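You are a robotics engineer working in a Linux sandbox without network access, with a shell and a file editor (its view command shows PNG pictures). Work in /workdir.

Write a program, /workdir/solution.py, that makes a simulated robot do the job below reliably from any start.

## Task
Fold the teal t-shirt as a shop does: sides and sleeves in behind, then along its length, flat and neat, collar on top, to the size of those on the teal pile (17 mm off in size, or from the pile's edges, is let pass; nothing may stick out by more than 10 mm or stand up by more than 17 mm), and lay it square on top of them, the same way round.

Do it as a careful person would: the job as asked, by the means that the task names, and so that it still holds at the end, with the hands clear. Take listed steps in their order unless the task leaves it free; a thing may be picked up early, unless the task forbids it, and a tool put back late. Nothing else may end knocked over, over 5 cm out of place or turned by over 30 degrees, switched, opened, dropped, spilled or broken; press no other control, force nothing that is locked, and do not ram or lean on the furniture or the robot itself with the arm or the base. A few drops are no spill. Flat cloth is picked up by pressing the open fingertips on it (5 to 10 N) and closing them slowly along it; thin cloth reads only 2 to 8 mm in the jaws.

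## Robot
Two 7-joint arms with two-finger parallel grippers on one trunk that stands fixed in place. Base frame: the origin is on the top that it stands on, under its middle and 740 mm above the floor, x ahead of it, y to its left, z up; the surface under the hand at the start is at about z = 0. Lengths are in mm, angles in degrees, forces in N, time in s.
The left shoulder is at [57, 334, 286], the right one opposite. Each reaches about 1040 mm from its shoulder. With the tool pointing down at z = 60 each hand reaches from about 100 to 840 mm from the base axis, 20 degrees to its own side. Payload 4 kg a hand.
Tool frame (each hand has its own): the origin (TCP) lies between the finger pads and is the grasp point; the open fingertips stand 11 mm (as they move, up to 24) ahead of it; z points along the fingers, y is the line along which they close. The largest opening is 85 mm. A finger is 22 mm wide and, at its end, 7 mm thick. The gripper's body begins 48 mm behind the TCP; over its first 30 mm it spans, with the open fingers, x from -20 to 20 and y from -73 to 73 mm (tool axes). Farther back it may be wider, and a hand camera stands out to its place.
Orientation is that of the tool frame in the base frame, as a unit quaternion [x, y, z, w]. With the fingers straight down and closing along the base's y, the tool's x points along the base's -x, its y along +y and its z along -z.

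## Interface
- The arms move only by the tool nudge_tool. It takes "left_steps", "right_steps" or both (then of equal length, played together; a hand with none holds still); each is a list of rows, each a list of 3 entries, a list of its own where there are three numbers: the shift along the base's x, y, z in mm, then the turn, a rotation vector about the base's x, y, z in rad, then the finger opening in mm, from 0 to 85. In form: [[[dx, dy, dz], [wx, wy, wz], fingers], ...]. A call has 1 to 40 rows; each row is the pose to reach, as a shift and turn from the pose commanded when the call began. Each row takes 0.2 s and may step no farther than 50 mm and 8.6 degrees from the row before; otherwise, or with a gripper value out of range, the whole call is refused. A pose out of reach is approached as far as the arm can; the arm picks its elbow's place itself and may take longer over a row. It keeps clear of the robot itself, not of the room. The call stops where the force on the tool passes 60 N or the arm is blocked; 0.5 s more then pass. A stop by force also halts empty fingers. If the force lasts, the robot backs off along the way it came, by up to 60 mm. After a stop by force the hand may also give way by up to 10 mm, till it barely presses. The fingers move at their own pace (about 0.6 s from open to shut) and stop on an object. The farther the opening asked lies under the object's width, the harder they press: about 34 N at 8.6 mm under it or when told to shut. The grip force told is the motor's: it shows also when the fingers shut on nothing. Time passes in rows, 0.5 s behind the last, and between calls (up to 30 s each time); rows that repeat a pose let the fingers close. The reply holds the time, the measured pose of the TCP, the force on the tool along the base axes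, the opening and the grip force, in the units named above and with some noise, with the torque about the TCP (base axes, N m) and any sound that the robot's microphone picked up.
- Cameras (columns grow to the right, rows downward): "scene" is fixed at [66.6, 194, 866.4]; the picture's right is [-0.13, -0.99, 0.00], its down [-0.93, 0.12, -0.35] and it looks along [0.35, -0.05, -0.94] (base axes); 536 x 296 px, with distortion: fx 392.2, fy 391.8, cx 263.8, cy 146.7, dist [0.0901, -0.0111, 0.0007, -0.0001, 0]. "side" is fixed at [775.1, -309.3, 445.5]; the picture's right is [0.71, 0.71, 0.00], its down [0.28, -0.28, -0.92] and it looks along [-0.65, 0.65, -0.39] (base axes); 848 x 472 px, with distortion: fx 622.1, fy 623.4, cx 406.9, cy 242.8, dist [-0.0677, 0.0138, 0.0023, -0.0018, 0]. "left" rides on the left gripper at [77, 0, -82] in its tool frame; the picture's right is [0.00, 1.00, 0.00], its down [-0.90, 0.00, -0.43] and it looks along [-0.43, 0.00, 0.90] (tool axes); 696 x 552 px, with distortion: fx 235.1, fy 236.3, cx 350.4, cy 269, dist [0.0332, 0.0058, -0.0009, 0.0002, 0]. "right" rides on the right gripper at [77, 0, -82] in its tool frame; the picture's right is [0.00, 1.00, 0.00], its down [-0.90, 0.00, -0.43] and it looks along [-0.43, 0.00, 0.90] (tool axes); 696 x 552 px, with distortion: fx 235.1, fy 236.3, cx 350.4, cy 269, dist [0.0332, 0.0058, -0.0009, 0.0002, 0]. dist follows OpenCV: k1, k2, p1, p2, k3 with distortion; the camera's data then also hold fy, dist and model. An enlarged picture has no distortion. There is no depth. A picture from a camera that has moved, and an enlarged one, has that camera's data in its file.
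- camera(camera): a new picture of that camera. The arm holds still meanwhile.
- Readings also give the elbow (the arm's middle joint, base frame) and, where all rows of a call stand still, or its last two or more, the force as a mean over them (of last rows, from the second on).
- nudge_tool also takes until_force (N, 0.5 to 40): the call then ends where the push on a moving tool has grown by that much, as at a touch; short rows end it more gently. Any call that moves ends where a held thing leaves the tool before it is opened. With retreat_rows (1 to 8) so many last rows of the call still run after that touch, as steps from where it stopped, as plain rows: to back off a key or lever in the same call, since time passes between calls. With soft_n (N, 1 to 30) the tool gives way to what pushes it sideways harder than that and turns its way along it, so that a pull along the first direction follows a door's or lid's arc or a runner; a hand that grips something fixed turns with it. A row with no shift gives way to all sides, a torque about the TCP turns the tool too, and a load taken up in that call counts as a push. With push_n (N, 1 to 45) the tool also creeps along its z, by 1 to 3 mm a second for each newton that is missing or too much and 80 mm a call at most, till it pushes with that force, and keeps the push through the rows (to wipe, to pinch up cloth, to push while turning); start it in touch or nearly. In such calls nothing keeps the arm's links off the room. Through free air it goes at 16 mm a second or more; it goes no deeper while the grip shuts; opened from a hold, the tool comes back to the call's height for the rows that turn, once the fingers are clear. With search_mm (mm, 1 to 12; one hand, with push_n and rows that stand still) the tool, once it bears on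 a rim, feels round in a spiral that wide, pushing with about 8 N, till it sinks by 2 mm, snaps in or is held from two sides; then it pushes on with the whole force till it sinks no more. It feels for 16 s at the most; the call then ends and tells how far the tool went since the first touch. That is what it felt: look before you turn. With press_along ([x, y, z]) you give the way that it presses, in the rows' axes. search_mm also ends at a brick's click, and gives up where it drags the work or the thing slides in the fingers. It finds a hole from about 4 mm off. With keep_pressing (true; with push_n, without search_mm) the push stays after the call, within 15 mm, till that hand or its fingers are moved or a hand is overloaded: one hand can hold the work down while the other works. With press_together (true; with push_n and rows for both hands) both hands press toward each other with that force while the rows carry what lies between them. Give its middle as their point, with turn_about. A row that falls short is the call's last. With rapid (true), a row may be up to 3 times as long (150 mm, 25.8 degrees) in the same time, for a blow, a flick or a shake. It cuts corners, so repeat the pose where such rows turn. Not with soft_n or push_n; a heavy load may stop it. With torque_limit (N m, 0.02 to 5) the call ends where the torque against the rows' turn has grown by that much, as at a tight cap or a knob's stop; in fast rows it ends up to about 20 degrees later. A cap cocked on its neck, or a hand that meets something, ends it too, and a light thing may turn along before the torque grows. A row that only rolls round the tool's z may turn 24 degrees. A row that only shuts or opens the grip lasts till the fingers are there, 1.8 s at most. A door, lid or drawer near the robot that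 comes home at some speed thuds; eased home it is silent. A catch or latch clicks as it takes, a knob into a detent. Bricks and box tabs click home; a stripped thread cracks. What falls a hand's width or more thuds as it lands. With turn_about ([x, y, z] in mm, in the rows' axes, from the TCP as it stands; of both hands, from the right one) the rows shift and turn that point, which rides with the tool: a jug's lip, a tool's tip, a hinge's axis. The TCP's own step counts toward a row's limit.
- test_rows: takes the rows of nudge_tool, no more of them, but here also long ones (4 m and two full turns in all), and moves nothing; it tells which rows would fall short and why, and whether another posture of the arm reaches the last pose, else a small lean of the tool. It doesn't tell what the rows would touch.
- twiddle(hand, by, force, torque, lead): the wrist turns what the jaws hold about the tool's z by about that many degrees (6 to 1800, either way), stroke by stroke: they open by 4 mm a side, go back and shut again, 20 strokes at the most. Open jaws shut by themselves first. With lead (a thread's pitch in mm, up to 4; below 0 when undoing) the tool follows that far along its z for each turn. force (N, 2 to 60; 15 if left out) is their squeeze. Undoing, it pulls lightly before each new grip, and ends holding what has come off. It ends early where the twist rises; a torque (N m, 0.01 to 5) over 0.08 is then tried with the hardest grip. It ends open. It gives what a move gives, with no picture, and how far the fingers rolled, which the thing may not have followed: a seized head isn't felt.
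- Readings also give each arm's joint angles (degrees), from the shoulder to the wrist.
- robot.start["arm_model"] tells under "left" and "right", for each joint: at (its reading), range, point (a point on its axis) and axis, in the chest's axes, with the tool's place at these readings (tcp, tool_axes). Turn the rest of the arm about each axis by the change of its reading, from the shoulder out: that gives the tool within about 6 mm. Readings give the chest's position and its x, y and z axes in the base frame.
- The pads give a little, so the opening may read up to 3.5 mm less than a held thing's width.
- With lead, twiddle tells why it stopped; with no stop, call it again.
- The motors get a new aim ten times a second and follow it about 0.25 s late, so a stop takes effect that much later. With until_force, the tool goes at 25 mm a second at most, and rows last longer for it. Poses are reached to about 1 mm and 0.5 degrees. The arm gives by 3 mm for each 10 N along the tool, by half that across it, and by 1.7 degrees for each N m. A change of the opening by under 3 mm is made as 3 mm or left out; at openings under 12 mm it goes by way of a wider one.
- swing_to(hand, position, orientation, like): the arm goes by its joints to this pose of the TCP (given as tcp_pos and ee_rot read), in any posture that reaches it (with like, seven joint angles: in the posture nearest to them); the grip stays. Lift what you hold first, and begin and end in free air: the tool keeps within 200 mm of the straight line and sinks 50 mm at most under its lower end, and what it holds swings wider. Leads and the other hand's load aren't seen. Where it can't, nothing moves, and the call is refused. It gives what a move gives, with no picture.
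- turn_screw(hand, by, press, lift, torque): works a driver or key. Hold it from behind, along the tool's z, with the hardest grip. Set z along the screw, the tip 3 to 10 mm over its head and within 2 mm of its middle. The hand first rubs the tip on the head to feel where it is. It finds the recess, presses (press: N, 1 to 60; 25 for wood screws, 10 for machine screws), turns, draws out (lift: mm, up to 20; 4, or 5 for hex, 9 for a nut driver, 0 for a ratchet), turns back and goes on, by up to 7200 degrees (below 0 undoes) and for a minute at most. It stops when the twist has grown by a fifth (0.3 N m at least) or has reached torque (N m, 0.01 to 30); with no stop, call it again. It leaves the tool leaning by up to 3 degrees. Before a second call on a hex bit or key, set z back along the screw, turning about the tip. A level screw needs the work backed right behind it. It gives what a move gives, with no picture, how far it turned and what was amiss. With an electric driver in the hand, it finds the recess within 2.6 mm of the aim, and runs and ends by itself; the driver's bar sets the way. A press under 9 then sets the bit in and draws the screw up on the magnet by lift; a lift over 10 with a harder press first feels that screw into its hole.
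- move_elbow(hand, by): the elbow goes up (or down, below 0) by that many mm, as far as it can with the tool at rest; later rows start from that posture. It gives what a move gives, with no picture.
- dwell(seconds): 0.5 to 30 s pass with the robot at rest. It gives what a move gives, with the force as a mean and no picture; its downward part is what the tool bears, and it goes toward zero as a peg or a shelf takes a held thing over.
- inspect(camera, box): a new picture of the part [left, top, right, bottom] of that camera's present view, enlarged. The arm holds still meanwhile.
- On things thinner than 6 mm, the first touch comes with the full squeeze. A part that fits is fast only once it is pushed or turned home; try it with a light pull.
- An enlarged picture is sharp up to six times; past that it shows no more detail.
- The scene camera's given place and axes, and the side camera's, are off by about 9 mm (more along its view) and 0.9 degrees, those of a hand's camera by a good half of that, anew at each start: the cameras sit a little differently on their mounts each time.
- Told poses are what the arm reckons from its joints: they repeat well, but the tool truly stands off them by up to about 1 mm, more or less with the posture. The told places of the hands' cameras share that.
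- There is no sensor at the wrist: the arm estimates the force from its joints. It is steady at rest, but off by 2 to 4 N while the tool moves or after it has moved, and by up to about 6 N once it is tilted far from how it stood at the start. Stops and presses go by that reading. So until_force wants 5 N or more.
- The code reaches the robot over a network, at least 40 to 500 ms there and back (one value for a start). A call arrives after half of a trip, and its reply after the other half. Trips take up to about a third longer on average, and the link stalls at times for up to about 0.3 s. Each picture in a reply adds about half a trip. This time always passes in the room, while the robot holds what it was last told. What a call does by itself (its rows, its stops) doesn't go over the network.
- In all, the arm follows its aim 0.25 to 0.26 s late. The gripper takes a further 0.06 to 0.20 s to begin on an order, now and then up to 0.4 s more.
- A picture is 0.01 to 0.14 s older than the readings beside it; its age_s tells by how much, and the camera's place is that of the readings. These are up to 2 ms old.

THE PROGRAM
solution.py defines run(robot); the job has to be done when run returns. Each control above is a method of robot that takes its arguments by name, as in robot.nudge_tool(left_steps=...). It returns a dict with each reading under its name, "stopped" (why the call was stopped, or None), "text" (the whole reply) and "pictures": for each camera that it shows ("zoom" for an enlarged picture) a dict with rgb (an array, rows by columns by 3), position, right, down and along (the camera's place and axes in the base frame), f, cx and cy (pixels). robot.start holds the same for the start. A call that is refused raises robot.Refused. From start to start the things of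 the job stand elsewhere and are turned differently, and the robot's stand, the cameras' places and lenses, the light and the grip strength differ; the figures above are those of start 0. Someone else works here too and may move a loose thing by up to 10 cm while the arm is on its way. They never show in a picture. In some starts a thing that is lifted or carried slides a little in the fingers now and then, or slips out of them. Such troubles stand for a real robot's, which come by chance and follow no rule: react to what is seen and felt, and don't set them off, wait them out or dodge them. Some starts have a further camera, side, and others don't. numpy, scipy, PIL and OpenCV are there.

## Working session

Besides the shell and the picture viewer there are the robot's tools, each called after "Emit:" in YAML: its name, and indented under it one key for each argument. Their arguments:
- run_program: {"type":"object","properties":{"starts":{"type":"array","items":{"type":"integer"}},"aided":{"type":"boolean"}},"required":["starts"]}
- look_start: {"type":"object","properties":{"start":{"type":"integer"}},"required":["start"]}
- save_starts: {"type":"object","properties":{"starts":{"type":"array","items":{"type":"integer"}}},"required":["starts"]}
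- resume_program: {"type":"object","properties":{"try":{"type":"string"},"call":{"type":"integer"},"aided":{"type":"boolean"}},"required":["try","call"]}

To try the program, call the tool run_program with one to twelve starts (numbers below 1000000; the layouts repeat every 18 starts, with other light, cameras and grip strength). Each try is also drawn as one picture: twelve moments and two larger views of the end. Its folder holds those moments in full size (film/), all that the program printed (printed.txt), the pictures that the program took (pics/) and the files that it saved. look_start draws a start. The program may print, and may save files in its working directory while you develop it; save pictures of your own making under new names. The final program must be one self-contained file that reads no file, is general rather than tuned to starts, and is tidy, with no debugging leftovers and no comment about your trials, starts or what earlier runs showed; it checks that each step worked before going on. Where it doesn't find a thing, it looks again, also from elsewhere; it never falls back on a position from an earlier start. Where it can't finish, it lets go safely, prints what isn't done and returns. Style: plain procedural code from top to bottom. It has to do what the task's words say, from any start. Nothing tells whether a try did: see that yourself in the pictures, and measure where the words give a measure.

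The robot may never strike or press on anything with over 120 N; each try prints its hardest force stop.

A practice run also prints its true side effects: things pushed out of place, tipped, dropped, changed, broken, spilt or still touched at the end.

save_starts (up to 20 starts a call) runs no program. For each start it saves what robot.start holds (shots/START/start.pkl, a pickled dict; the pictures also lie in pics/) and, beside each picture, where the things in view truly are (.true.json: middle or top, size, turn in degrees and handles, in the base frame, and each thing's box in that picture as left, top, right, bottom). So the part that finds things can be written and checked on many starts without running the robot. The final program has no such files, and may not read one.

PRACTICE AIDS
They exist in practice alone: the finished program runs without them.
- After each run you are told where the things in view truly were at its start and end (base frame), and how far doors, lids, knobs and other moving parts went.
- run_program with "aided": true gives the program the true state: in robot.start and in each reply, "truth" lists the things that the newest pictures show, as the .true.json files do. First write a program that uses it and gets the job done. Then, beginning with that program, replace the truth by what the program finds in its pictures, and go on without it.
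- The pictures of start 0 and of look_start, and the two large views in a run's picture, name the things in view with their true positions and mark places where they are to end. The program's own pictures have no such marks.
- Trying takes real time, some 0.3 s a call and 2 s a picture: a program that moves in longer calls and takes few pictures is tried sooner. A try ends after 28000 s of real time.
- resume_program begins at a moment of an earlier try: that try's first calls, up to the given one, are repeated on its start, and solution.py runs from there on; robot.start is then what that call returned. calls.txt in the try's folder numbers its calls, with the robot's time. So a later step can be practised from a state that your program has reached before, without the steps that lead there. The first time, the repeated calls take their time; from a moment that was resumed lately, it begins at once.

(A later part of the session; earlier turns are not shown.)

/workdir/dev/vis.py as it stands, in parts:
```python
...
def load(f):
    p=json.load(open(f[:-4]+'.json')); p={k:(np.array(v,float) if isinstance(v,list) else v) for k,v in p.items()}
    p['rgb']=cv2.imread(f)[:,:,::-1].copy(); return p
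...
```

View /tmp/b.png

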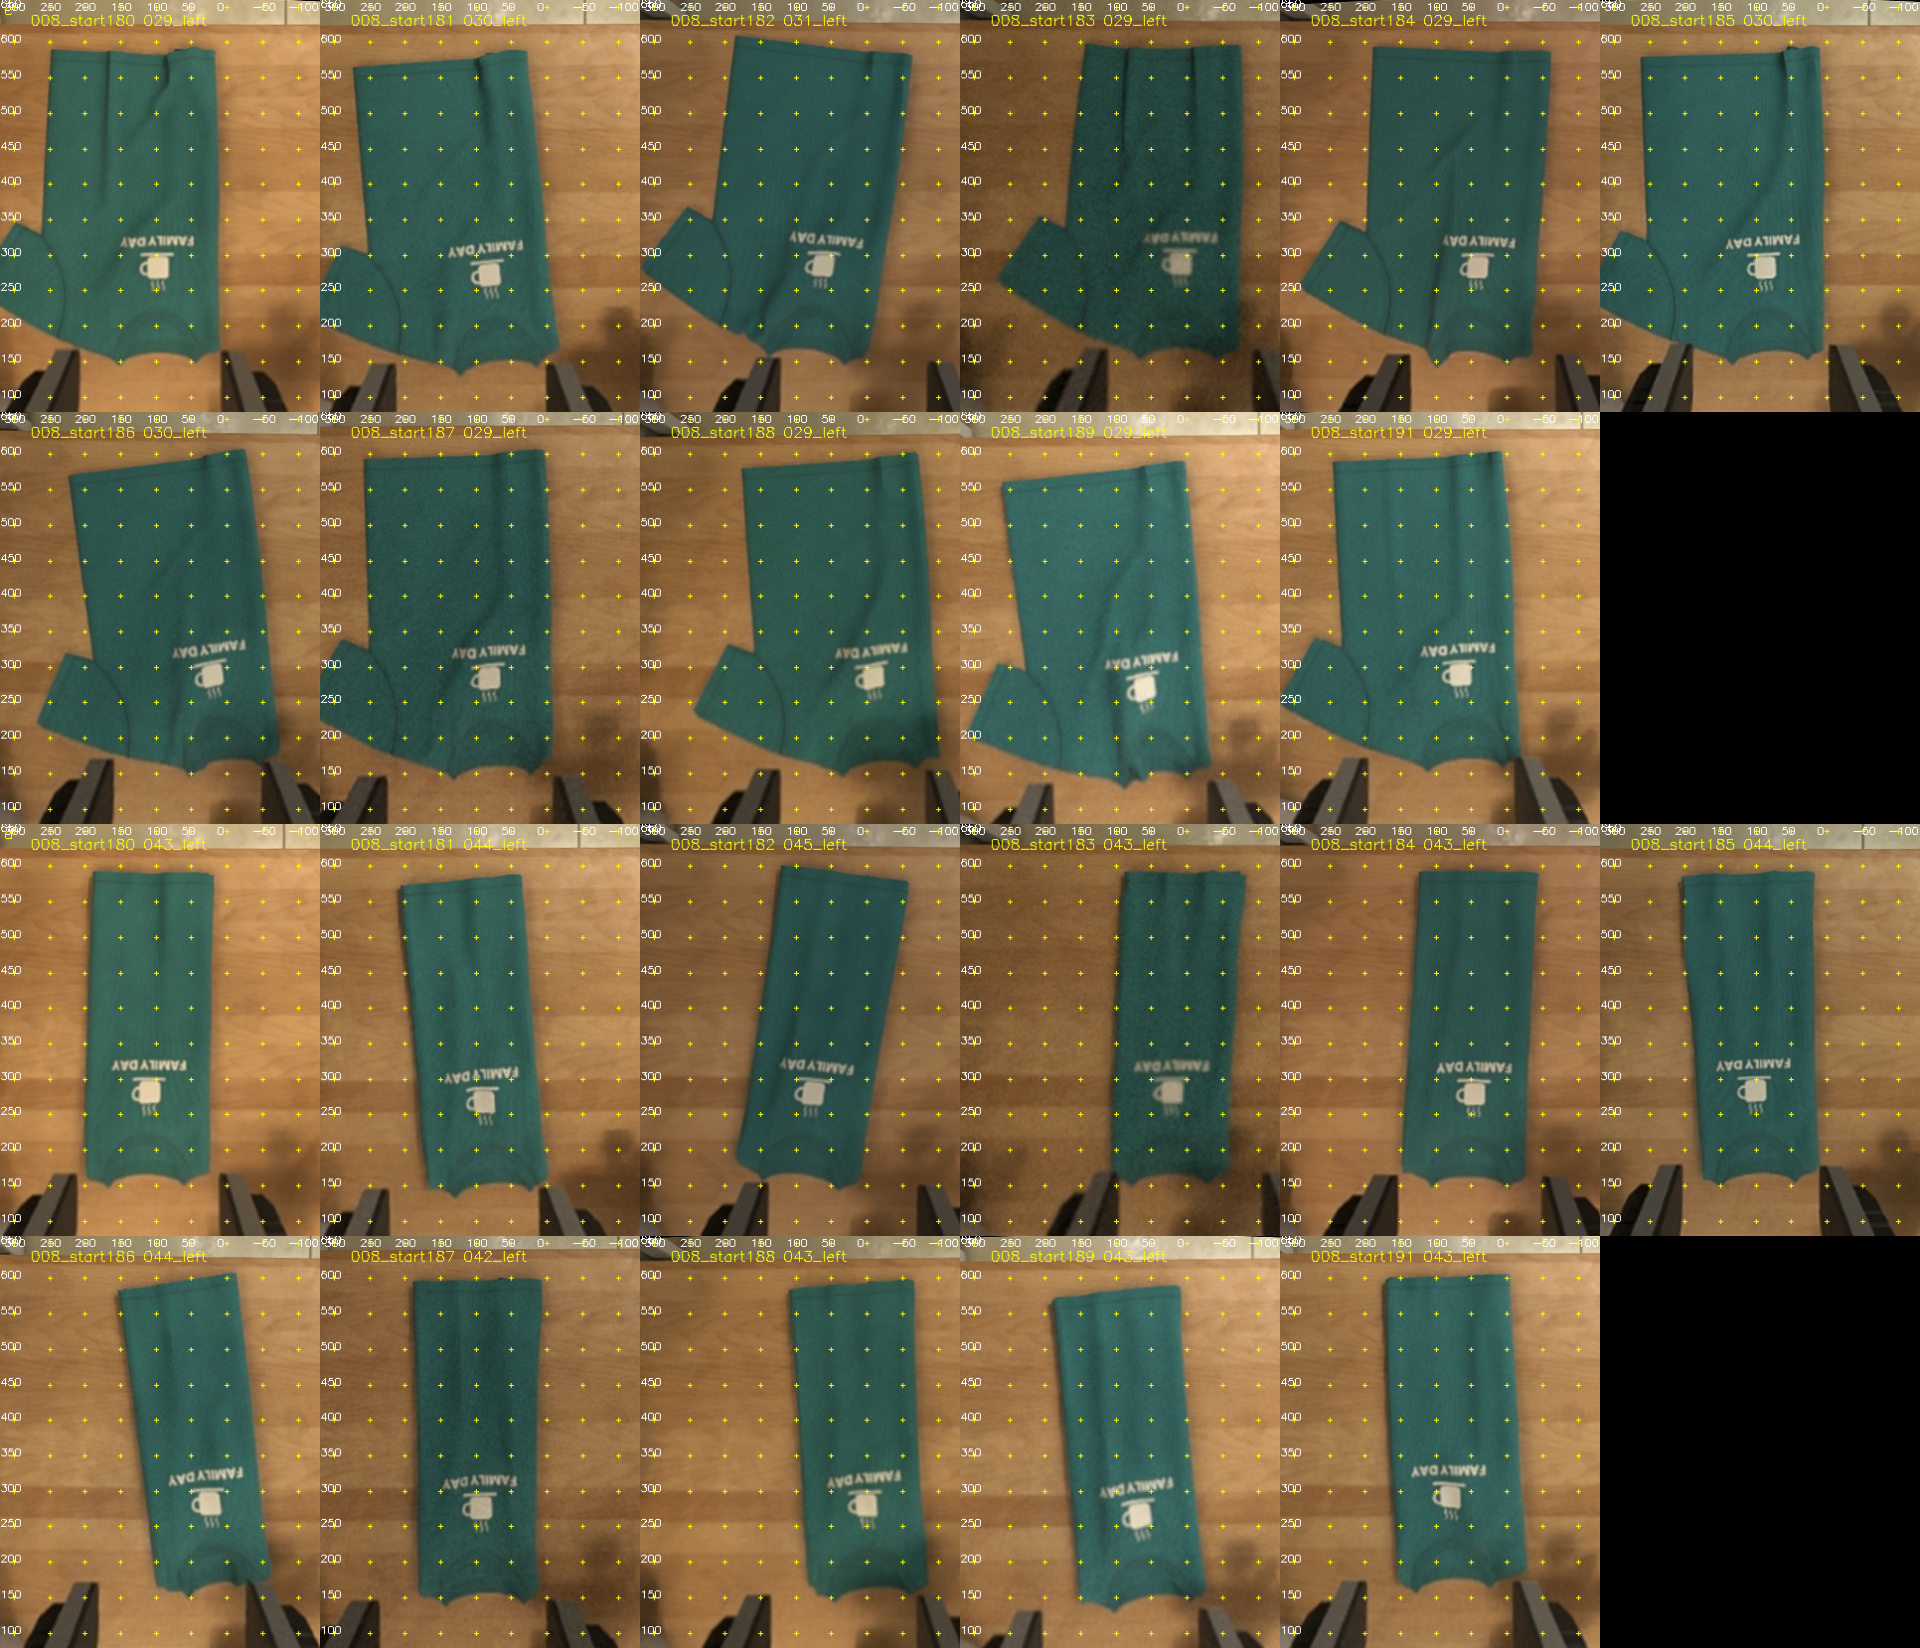

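```bash
cd /workdir; cat > dev/p1.py <<'E'
import cv2
import numpy as np
from scipy.optimize import least_squares
from scipy.spatial import cKDTree
from scipy.spatial.transform import Rotation as Rot

UP = np.array([0., 0., 1.])
AREA = (40, 700, -680, 560)      # part of the table that is searched: x from, x to, y from, y to
CLOTH_Z = 3.                     # height of the edge of a shirt that lies flat


def heading(degrees):
    return np.array([np.cos(np.radians(degrees)), np.sin(np.radians(degrees)), 0.])


def camera_pose(picture, mount):
    """Place and axes of a picture's camera, corrected by its mount's shift (mm) and turn (degrees)."""
    axes = np.column_stack([picture['right'], picture['down'], picture['along']])
    return np.array(picture['position']) + axes @ mount[:3], axes @ Rot.from_rotvec(np.radians(mount[3:])).as_matrix()


def top_view(picture, mount, z):
    """The picture as a map of the plane at height z, one pixel a millimetre; rows run along x."""
    place, axes = camera_pose(picture, mount)
    xs, ys = np.meshgrid(np.arange(*AREA[:2]), np.arange(*AREA[2:]), indexing='ij')
    rays = ((np.dstack([xs, ys, np.full(xs.shape, z)]) - place) @ axes).astype(np.float32)
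    x, y = (rays[..., i] / np.maximum(rays[..., 2], 1) for i in (0, 1))
    k1, k2, p1, p2, k3 = picture.get('dist', [0] * 5)
    r2 = np.minimum(x * x + y * y, 9)
    radial = 1 + r2 * (k1 + r2 * (k2 + r2 * k3))
    column = picture['f'] * (x * radial + 2 * p1 * x * y + p2 * (r2 + 2 * x * x)) + picture['cx']
    row = picture.get('fy', picture['f']) * (y * radial + p1 * (r2 + 2 * y * y) + 2 * p2 * x * y) + picture['cy']
    rgb = cv2.GaussianBlur(np.asarray(picture['rgb'], np.float32), (0, 0), 0.7)
    return cv2.remap(rgb, column.astype(np.float32), row.astype(np.float32), cv2.INTER_LINEAR)


def disc(radius):
    return cv2.getStructuringElement(cv2.MORPH_ELLIPSE, (2 * radius + 1, 2 * radius + 1))


def teal_things(picture, mount, z):
    """Teal things in a picture, largest first, each with the visible part of its outline and its print."""
    image = top_view(picture, mount, z)
    red, green, blue = cv2.split(image)
    chroma = (green + blue) / 2 - red
    tint = chroma / (red + green + blue + 30)
    teal = ((tint > 0.06) & (blue < 1.5 * green) & (green < 1.6 * blue)).astype(np.uint8)
    teal = cv2.morphologyEx(teal, cv2.MORPH_OPEN, disc(2))
    cloth = cv2.dilate(teal, disc(3)) & (tint > -0.035).astype(np.uint8)
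    cv2.drawContours(cloth, cv2.findContours(cloth, cv2.RETR_EXTERNAL, cv2.CHAIN_APPROX_NONE)[0], -1, 1, -1)
    count, cores = cv2.connectedComponents(cv2.erode(cloth, disc(22)))
    if count < 2:
        return []
    away = [cv2.distanceTransform((cores != i).astype(np.uint8), cv2.DIST_L2, 5) for i in range(1, count)]
    owner = np.argmin(away, axis=0)
    origin = np.array([AREA[0], AREA[2], z], float)
    things = []
    for i in range(count - 1):
        body = cloth & (owner == i) & (away[i] < 90)
        contour = max(cv2.findContours(body, cv2.RETR_EXTERNAL, cv2.CHAIN_APPROX_NONE)[0], key=cv2.contourArea)
        area = cv2.contourArea(contour)
        if area < 8000:
            continue
        edge = contour[:, 0, ::-1].astype(float)
        along = np.roll(edge, -6, 0) - np.roll(edge, 6, 0)
        normal = along[:, ::-1] * [1, -1] / (np.linalg.norm(along, axis=1, keepdims=True) + 1e-9)
        beside = np.clip(np.rint(edge + 4 * normal).astype(int), 0, np.array(tint.shape) - 1)
        on_wood = (tint[beside[:, 0], beside[:, 1]] < -0.06).astype(np.uint8)
        seen = cv2.erode(on_wood[:, None], np.ones((7, 1), np.uint8))[:, 0] > 0
        white = np.argwhere(cv2.erode(body, disc(8)) & (tint < 0.03) & (green > 1.2 * np.median(green[body > 0])))
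        things.append({
            'area': area, 'seen': seen.mean(),
            'middle': origin + np.append(np.argwhere(body).mean(0), 0),
            'edge': origin + np.pad(edge + 0.5 * normal, ((0, 0), (0, 1)))[seen],
            'normal': np.pad(normal, ((0, 0), (0, 1)))[seen],
            'print': origin + np.append(white.mean(0), 0) if len(white) > 300 else None})
    return sorted(things, key=lambda thing: -thing['area'])


def calibrate(views):
    """Mount errors of both hand cameras, such that all views agree on the flat shirt's outline.

    Each view is (hand, picture, shirt as seen without correction). Also gives the misfit that is left."""
    rays = []
    for _, picture, shirt in views:
        place, axes = camera_pose(picture, np.zeros(6))
        rays.append((shirt['edge'][::4] - place) @ axes)
    normals = [shirt['normal'][::4] for _, _, shirt in views]

    def outlines(errors):
        for (hand, picture, _), ray in zip(views, rays):
            place, axes = camera_pose(picture, errors[:6] if hand == 'left' else errors[6:])
            way = ray @ axes.T
            yield place + way * (CLOTH_Z - place[2]) / way[:, 2:]

    def misfits(errors, pairs):
        points = list(outlines(errors))
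        gaps = [((points[i][a] - points[j][b]) * normals[j][b]).sum(1) for i, j, a, b in pairs]
        return np.concatenate(gaps + [errors / np.tile([1, 1, 1, .1, .1, .1], 2)])

    errors = np.zeros(12)
    for reach in (25, 15, 8, 5):
        points, pairs = list(outlines(errors)), []
        for j in range(len(views)):
            for i in range(j):
                distance, b = cKDTree(points[j]).query(points[i])
                a = np.flatnonzero((distance < reach) & ((normals[i] * normals[j][b]).sum(1) > 0.9))
                pairs.append((i, j, a, b[a]))
        errors = least_squares(misfits, errors, args=(pairs,), loss='soft_l1', max_nfev=15).x
    return {'left': errors[:6], 'right': errors[6:]}, np.median(np.abs(misfits(errors, pairs)))
E
cat > dev/t1.py <<'E'
import sys,glob,json,time,pickle; sys.path.insert(0,'dev')
from vis import load
from p1 import *
res={}
for s in [180,181,182,183,184,185,186,187,188,189,191]:
    T=[t for f in glob.glob('shots/%d/pics/*.true.json'%(int(s)%18)) for t in json.load(open(f))['things']]
    sh=[t for t in T if t['name']=='teal t-shirt'][0]; c=np.array(sh['own_corners']); hem=(c[0]+c[1])/2; v=(c[1]-c[0])/333; u=np.cross(v,UP)
    fs=[f for f in sorted(glob.glob('runs/008_start%d/pics/*.png'%s)) if '000_' not in f][:7]
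    t0=time.time(); views=[]
    for f in fs:
        p=load(f); th=teal_things(p,np.zeros(6),CLOTH_Z); t=min(th,key=lambda t:np.linalg.norm(t['middle']-sh['centre']))
        views.append(('left' if 'left' in f else 'right',p,t))
    t1=time.time(); m,r=calibrate(views); t2=time.time(); res[s]=m
    out=[]
    for h,p,t in (views[0],views[6]):
      for mm in (np.zeros(6),m[h]):
        t=teal_things(p,mm,CLOTH_Z)[0]; U=(t['edge']-hem)@u; V=(t['edge']-hem)@v
        out.append([round(x,1) for x in (np.median(U[(U>-25)&(abs(V)<140)]),np.median(V[(U<-20)&(U>-200)&(V>0)])-166.5,np.median(V[(U<-20)&(U>-200)&(V<0)])+166.5,np.median(U[(U<-400)&(abs(V)<15)])-(np.array(sh['neck'])-hem)@u if ((U<-400)&(abs(V)<15)).any() else np.nan)])
    print(s,[round(v[2]['seen'],2) for v in views],round(r,2),round(t1-t0,1),round(t2-t1,1)); print('   ',np.round(m['left'],1),np.round(m['right'],1)); print('   ',np.array(out).tolist())
pickle.dump(res,open('/tmp/m008.pkl','wb'))
E
python3 dev/t1.py
```

```text
180 [np.float64(1.0), np.float64(0.72), np.float64(1.0), np.float64(0.65), np.float64(0.93), np.float64(0.56), np.float64(1.0)] 0.53 2.6 0.5
    [ 4.9 -1.3 -3.2 -0.2  0.   0.1] [-1.5  2.6  1.2 -0.5 -0.1 -0.1]
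    [[-1.8, 3.9, 7.9, 2.7], [-0.4, -0.6, 1.8, 1.3], [7.1, -3.3, -1.3, 9.5], [0.4, -0.5, 1.2, 1.4]]
181 [np.float64(1.0), np.float64(0.62), np.float64(1.0), np.float64(0.61), np.float64(0.95), np.float64(0.53), np.float64(0.92)] 0.71 2.0 0.6
    [-0.5 -3.4  3.5  0.   0.1  0.3] [ 0.7  5.1 10.6  1.   0.2 -0.4]
    [[-2.4, 2.5, 1.9, -2.7], [-1.1, -1.0, 1.9, 3.3], [3.6, 7.2, 2.4, -4.7], [0.1, -0.0, 1.7, 4.3]]
182 [np.float64(1.0), np.float64(0.8), np.float64(1.0), np.float64(0.65), np.float64(0.86), np.float64(0.68), np.float64(1.0)] 0.51 2.2 0.7
    [-0.4 -4.   0.8 -0.4  0.1 -0.5] [-5.2 -4.1  4.1 -0.2 -0.2 -0.4]
    [[1.9, -2.7, -2.6, 0.9], [1.2, -2.2, -0.5, 0.9], [3.4, -7.2, -9.8, -1.5], [1.2, -1.7, -0.6, 0.5]]
183 [np.float64(1.0), np.float64(0.91), np.float64(0.96), np.float64(0.58), np.float64(0.77), np.float64(0.79), np.float64(1.0)] 0.56 2.3 0.6
    [ 1.  -3.3 -1.5 -0.7  0.  -0.1] [-3.1  1.  -7.  -0.3  0.  -0.3]
    [[3.5, -0.6, 1.3, 6.3], [0.8, -1.5, 0.8, 2.3], [0.2, -8.9, -2.3, 8.4], [1.5, -1.7, 0.1, 2.4]]
184 [np.float64(1.0), np.float64(0.83), np.float64(1.0), np.float64(0.65), np.float64(0.82), np.float64(0.69), np.float64(1.0)] 0.62 2.2 0.8
    [ 5.5 -4.1 -1.2 -0.7 -0.2 -0. ] [ 8.1 -1.1 -0.9 -0.3  0.   0.1]
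    [[2.2, 2.5, 4.5, 4.7], [0.9, -1.6, 0.8, 1.1], [0.9, 7.4, 8.5, 1.6], [0.9, -1.1, -0.3, 0.5]]
185 [np.float64(1.0), np.float64(0.74), np.float64(1.0), np.float64(0.66), np.float64(0.93), np.float64(0.55), np.float64(0.95)] 0.55 2.6 0.7
    [-1.8  0.9 -5.5 -0.  -0.  -0.3] [-1.3 -1.2 -8.8  0.5  0.2 -0.7]
    [[-0.6, -6.1, -0.2, 5.3], [1.4, -0.6, 1.4, 2.3], [-6.5, -7.8, -0.9, -1.7], [2.0, -0.7, 0.5, 1.4]]
186 [np.float64(1.0), np.float64(0.88), np.float64(0.97), np.float64(0.63), np.float64(0.8), np.float64(0.51), np.float64(0.93)] 0.46 2.5 0.7
    [ 0.  -1.1  1.6 -0.4  0.2 -0.6] [  0.9   5.8 -11.6   0.4  -0.   -0.1]
    [[2.7, -3.1, -2.5, 3.7], [-0.0, -2.7, -0.8, 1.2], [-5.4, -7.9, 2.6, 6.1], [0.1, -1.9, -0.7, 1.1]]
187 [np.float64(1.0), np.float64(0.77), np.float64(1.0), np.float64(0.66), np.float64(0.88), np.float64(0.63), np.float64(1.0)] 0.53 2.4 0.7
    [ 4.4 -1.3 15.6 -0.3 -0.2  0.3] [-2.7 -1.7 -4.7 -0.9  0.   0. ]
    [[13.0, 8.9, 0.0, 1.5], [1.4, -0.4, 1.0, 2.5], [4.7, -5.0, -1.0, 12.5], [1.8, -0.2, 1.0, 3.5]]
188 [np.float64(0.99), np.float64(0.88), np.float64(0.94), np.float64(0.62), np.float64(0.76), np.float64(0.73), np.float64(0.99)] 0.58 2.4 0.6
    [ 3.7 -3.9 -0.4 -0.5 -0.8  0.2] [ 5.1  0.2 -1.2  0.2 -0.2 -0.3]
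    [[1.4, -5.2, -4.2, 2.2], [0.2, -3.6, -0.6, 1.3], [-1.7, -0.5, 2.7, -0.6], [0.1, -2.3, -0.1, 0.4]]
189 [np.float64(1.0), np.float64(0.87), np.float64(1.0), np.float64(0.61), np.float64(0.88), np.float64(0.64), np.float64(0.96)] 0.68 2.5 0.8
    [-0.7 -3.6  5.   0.1  0.   0.8] [-0.2 -1.7 -1.7  0.3 -0.6  0. ]
    [[-1.7, 5.2, 2.0, -6.1], [-0.7, 0.8, 2.1, 1.1], [-5.2, -4.3, -2.6, -4.1], [0.6, 1.4, 1.5, 2.1]]
191 [np.float64(1.0), np.float64(0.76), np.float64(1.0), np.float64(0.65), np.float64(0.87), np.float64(0.61), np.float64(1.0)] 0.47 2.6 1.0
    [ 0.5  0.4  2.5 -0.7 -0.   0.1] [ 0.2  1.4  2.9 -0.1 -0.2  0. ]
    [[8.2, 0.9, 0.1, 9.8], [-0.1, 0.1, 0.8, 1.2], [4.1, -0.2, -1.2, 3.8], [0.3, 0.5, 0.6, 1.1]]
```

```bash
cd /workdir; cat > dev/t2.py <<'E'
import sys,glob,json,time,pickle; sys.path.insert(0,'dev')
from vis import load
from p1 import *
M=pickle.load(open('/tmp/m008.pkl','rb')); ims=[]
for s in [180,181,184,186,187,188]:
    T=[t for f in glob.glob('shots/%d/pics/*.true.json'%(int(s)%18)) for t in json.load(open(f))['things']]
    pile=max([t for t in T if t['name'].startswith('folded')],key=lambda t:t['centre'][2]); pc=np.array(pile['centre']); u=heading(pile['yaw']-90); v=heading(pile['yaw'])
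    fs=[f for f in sorted(glob.glob('runs/008_start%d/pics/*.png'%s)) if '000_' not in f][:7]
    A=[];b=[]
    for f in (fs[1],fs[3],fs[5]):
        p=load(f); t=min(teal_things(p,M[s]['right'],36.),key=lambda t:np.linalg.norm(t['middle']-pc))
        pl,_=camera_pose(p,M[s]['right']); d=t['print']-pl; d/=np.linalg.norm(d); Q=np.eye(3)-np.outer(d,d); A.append(Q); b.append(Q@pl)
        if f!=fs[5]:
            im=top_view(p,M[s]['right'],36.).clip(0,255).astype(np.uint8)[:,:,::-1].copy()
            g=np.arange(150,-150,-1.); U,V=np.meshgrid(g,g,indexing='ij'); P=pc+U[...,None]*u+V[...,None]*v
            o=cv2.remap(im,(P[...,1]-AREA[2]).astype(np.float32),(P[...,0]-AREA[0]).astype(np.float32),cv2.INTER_LINEAR)
            cv2.rectangle(o,(56,36),(244,264),(0,255,255),1)
            for e in t['edge']: 
                i,j=int(round(150-(e-pc)@u)),int(round(150-(e-pc)@v))
                if 0<=i<300 and 0<=j<300: o[i,j]=(0,0,255)
            ims.append(o)
    X=np.linalg.lstsq(np.vstack(A),np.concatenate(b),rcond=None)[0]; print(s,np.round([(X-pc)@u,(X-pc)@v,X[2]],1))
cv2.imwrite('/tmp/a.png',np.vstack([np.hstack(ims[0::2]),np.hstack(ims[1::2])]))
E
python3 dev/t2.py
```

```text
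180 [40.4 -4.  35.2]
181 [40.5 -2.6 38.3]
184 [39.4 -5.6 36.8]
186 [37.6 -5.4 36. ]
187 [40.9 -3.2 36.6]
188 [38.5 -5.1 35.7]
```

View /tmp/a.png

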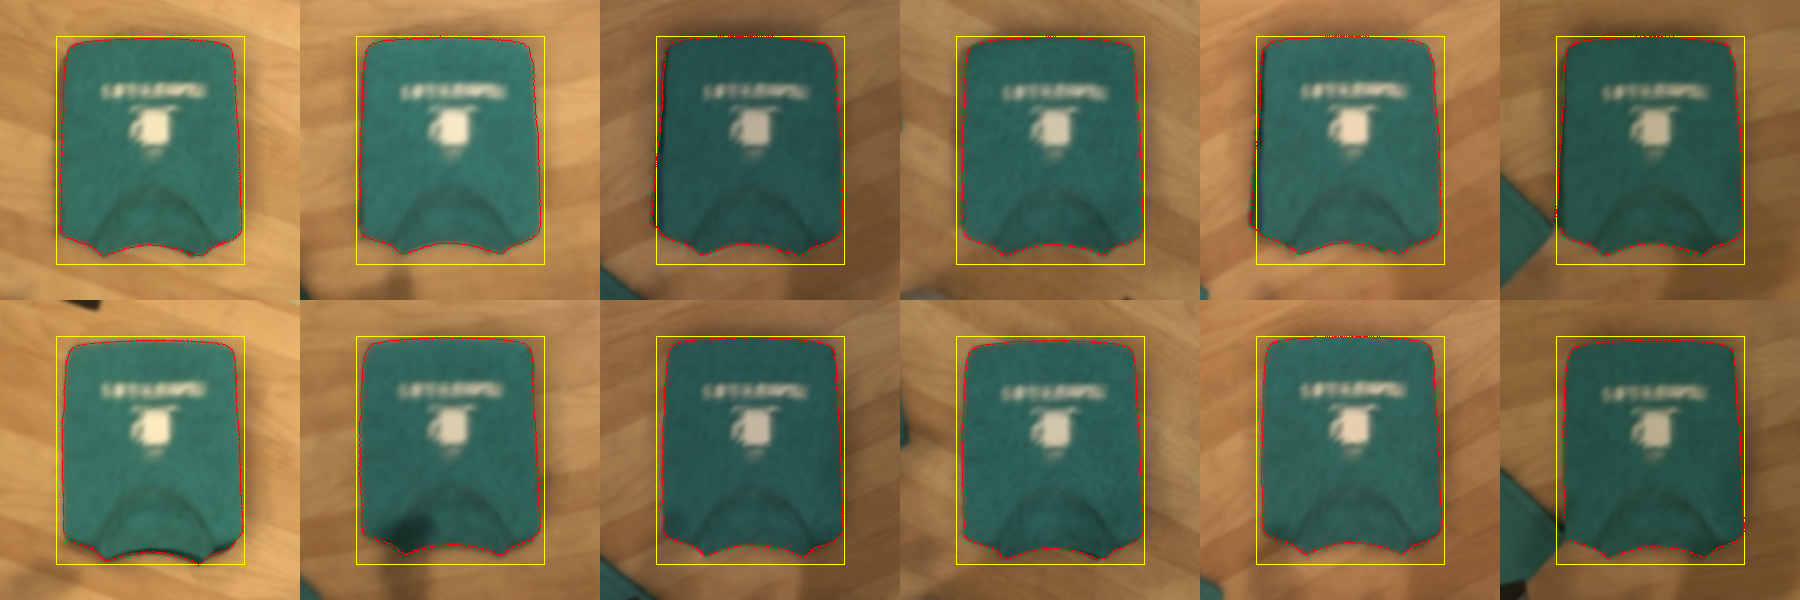

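```bash
cd /workdir; grep -n "test_rows" -B3 -A12 dev/e5.py | head -70; cat runs/008_start186/log.txt | grep -A1 -B1 TEXT | cut -c1-600; python3 - <<'E'
import pickle
for s in range(18):
    r=pickle.load(open('/workdir/shots/%d/start.pkl'%s,'rb')); print(s,r['left_tcp_pos'],r['left_ee_rot'],r['right_tcp_pos'],r['right_ee_rot'],r['chest position'])
E
```

```text
22-        b=yaw-90; pu=dirv(b); far=np.array([x,y,0.])+pu*114
23-        f=lambda t:tuple(np.array(V0)*(1-t)+np.array(V1)*t)
24-        keys=[key((far-pu*260+[390,70,0])/2,b/2,290,U,tuple(np.array(V0)/2)),key(far-pu*260,b,290,U,V0),key(far-pu*260,b,225,U,V0),key(far-pu*170,b,215,U,f(.2)),key(far-pu*80,b,150,U,f(.6)),key(far,b,60,U,V1)]
25:        r=robot.test_rows(**rows_for(keys))
26-        log('PILE',x,y,yaw,[kk for kk in r if not kk.startswith(('left_','right_'))] if x==419 else '',[l for l in r['text'].split('\n') if not l.startswith(('left_','right_','chest','clock','left joints','right joints'))])
t=97.5 | l 164,-351,261.3 Fz-2.4 gap 7.1/20 | r 238,-485,255.8 Fz-0.6 gap 6.5/18  {'l': [1.0, -0.0, 33.0], 'r': [0.0, -1.0, 30.0]}
   TEXT ['left hand out of reach, approached as far as the arm can: row 14 (row 14: the arm would meet the other arm; short by 4.0 mm and 0.0 degrees)']
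t=100.3 | l 347,-258,86.3 Fz-2.5 gap 7.1/20 | r 423,-390,84.3 Fz0.0 gap 6.5/18  
0 [440.9, 317.5, 341.8] [0.001, 1.0, 0.002, 0.0] [375.3, -24.5, 294.1] [0.0, 1.0, 0.0, 0.0] [0.1, -0.0, 285.8]
1 [532.3, 522.3, 255.0] [0.0, 1.0, 0.0, 0.0] [459.1, -25.5, 237.8] [-0.001, 1.0, 0.0, 0.0] [0.0, 0.1, 285.9]
2 [501.1, 330.6, 242.5] [0.0, 1.0, 0.0, 0.001] [443.3, -123.8, 255.6] [0.001, 1.0, 0.0, 0.001] [-0.1, 0.0, 285.8]
3 [404.3, 218.6, 288.3] [0.001, 1.0, 0.0, 0.0] [445.7, -113.3, 317.1] [0.001, 1.0, 0.0, 0.0] [-0.1, -0.0, 285.9]
4 [463.7, 283.3, 293.7] [0.0, 1.0, 0.0, 0.0] [452.0, -82.9, 263.7] [0.0, 1.0, 0.0, 0.0] [0.2, -0.0, 285.7]
5 [467.0, 418.1, 241.8] [0.001, 1.0, 0.0, 0.0] [376.1, 0.1, 304.5] [-0.001, 1.0, 0.001, 0.001] [0.1, -0.0, 285.9]
6 [416.7, 194.2, 330.4] [0.0, 1.0, 0.0, 0.001] [444.3, -119.2, 332.5] [0.002, 1.0, 0.0, -0.001] [-0.0, -0.1, 285.8]
7 [457.6, 294.3, 262.6] [0.0, 1.0, -0.001, 0.001] [435.1, -148.6, 340.1] [0.001, 1.0, 0.0, 0.0] [-0.0, -0.2, 285.7]
8 [439.8, 319.6, 291.9] [0.0, 1.0, 0.0, 0.001] [512.4, -180.8, 239.2] [0.0, 1.0, 0.0, 0.0] [0.0, -0.2, 286.0]
9 [482.1, 251.9, 294.2] [0.0, 1.0, 0.001, 0.001] [434.2, -153.2, 289.7] [0.001, 1.0, -0.001, 0.001] [0.1, 0.1, 286.1]
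10 [452.5, 301.3, 284.3] [-0.001, 1.0, 0.0, 0.001] [431.3, -159.6, 289.9] [0.0, 1.0, 0.0, 0.0] [0.1, -0.1, 285.6]
11 [415.9, 196.3, 315.0] [0.001, 1.0, 0.0, 0.0] [449.9, -97.3, 285.6] [0.001, 1.0, 0.0, 0.0] [-0.1, 0.0, 285.8]
12 [488.4, 238.4, 236.4] [0.0, 1.0, 0.001, 0.001] [448.4, -101.0, 308.5] [0.001, 1.0, 0.0, -0.001] [0.1, 0.0, 285.7]
13 [502.9, 284.3, 250.1] [0.001, 1.0, 0.001, 0.0] [440.7, -131.4, 315.4] [0.0, 1.0, 0.0, 0.0] [0.1, 0.2, 285.8]
14 [486.9, 242.4, 255.4] [0.0, 1.0, 0.0, 0.001] [446.3, -112.8, 300.0] [-0.001, 1.0, -0.001, 0.001] [0.1, -0.2, 285.7]
15 [433.5, 328.4, 252.1] [0.001, 1.0, 0.0, 0.001] [375.0, -32.8, 273.5] [0.001, 1.0, 0.0, 0.0] [-0.1, -0.1, 286.0]
16 [448.2, 308.4, 340.5] [0.002, 1.0, 0.001, 0.002] [445.5, -113.2, 278.7] [0.0, 1.0, 0.0, 0.0] [-0.0, 0.1, 285.9]
17 [485.3, 244.8, 235.6] [0.0, 1.0, 0.0, 0.001] [445.9, -111.9, 278.3] [0.0, 1.0, 0.0, 0.0] [0.1, 0.1, 285.7]
```

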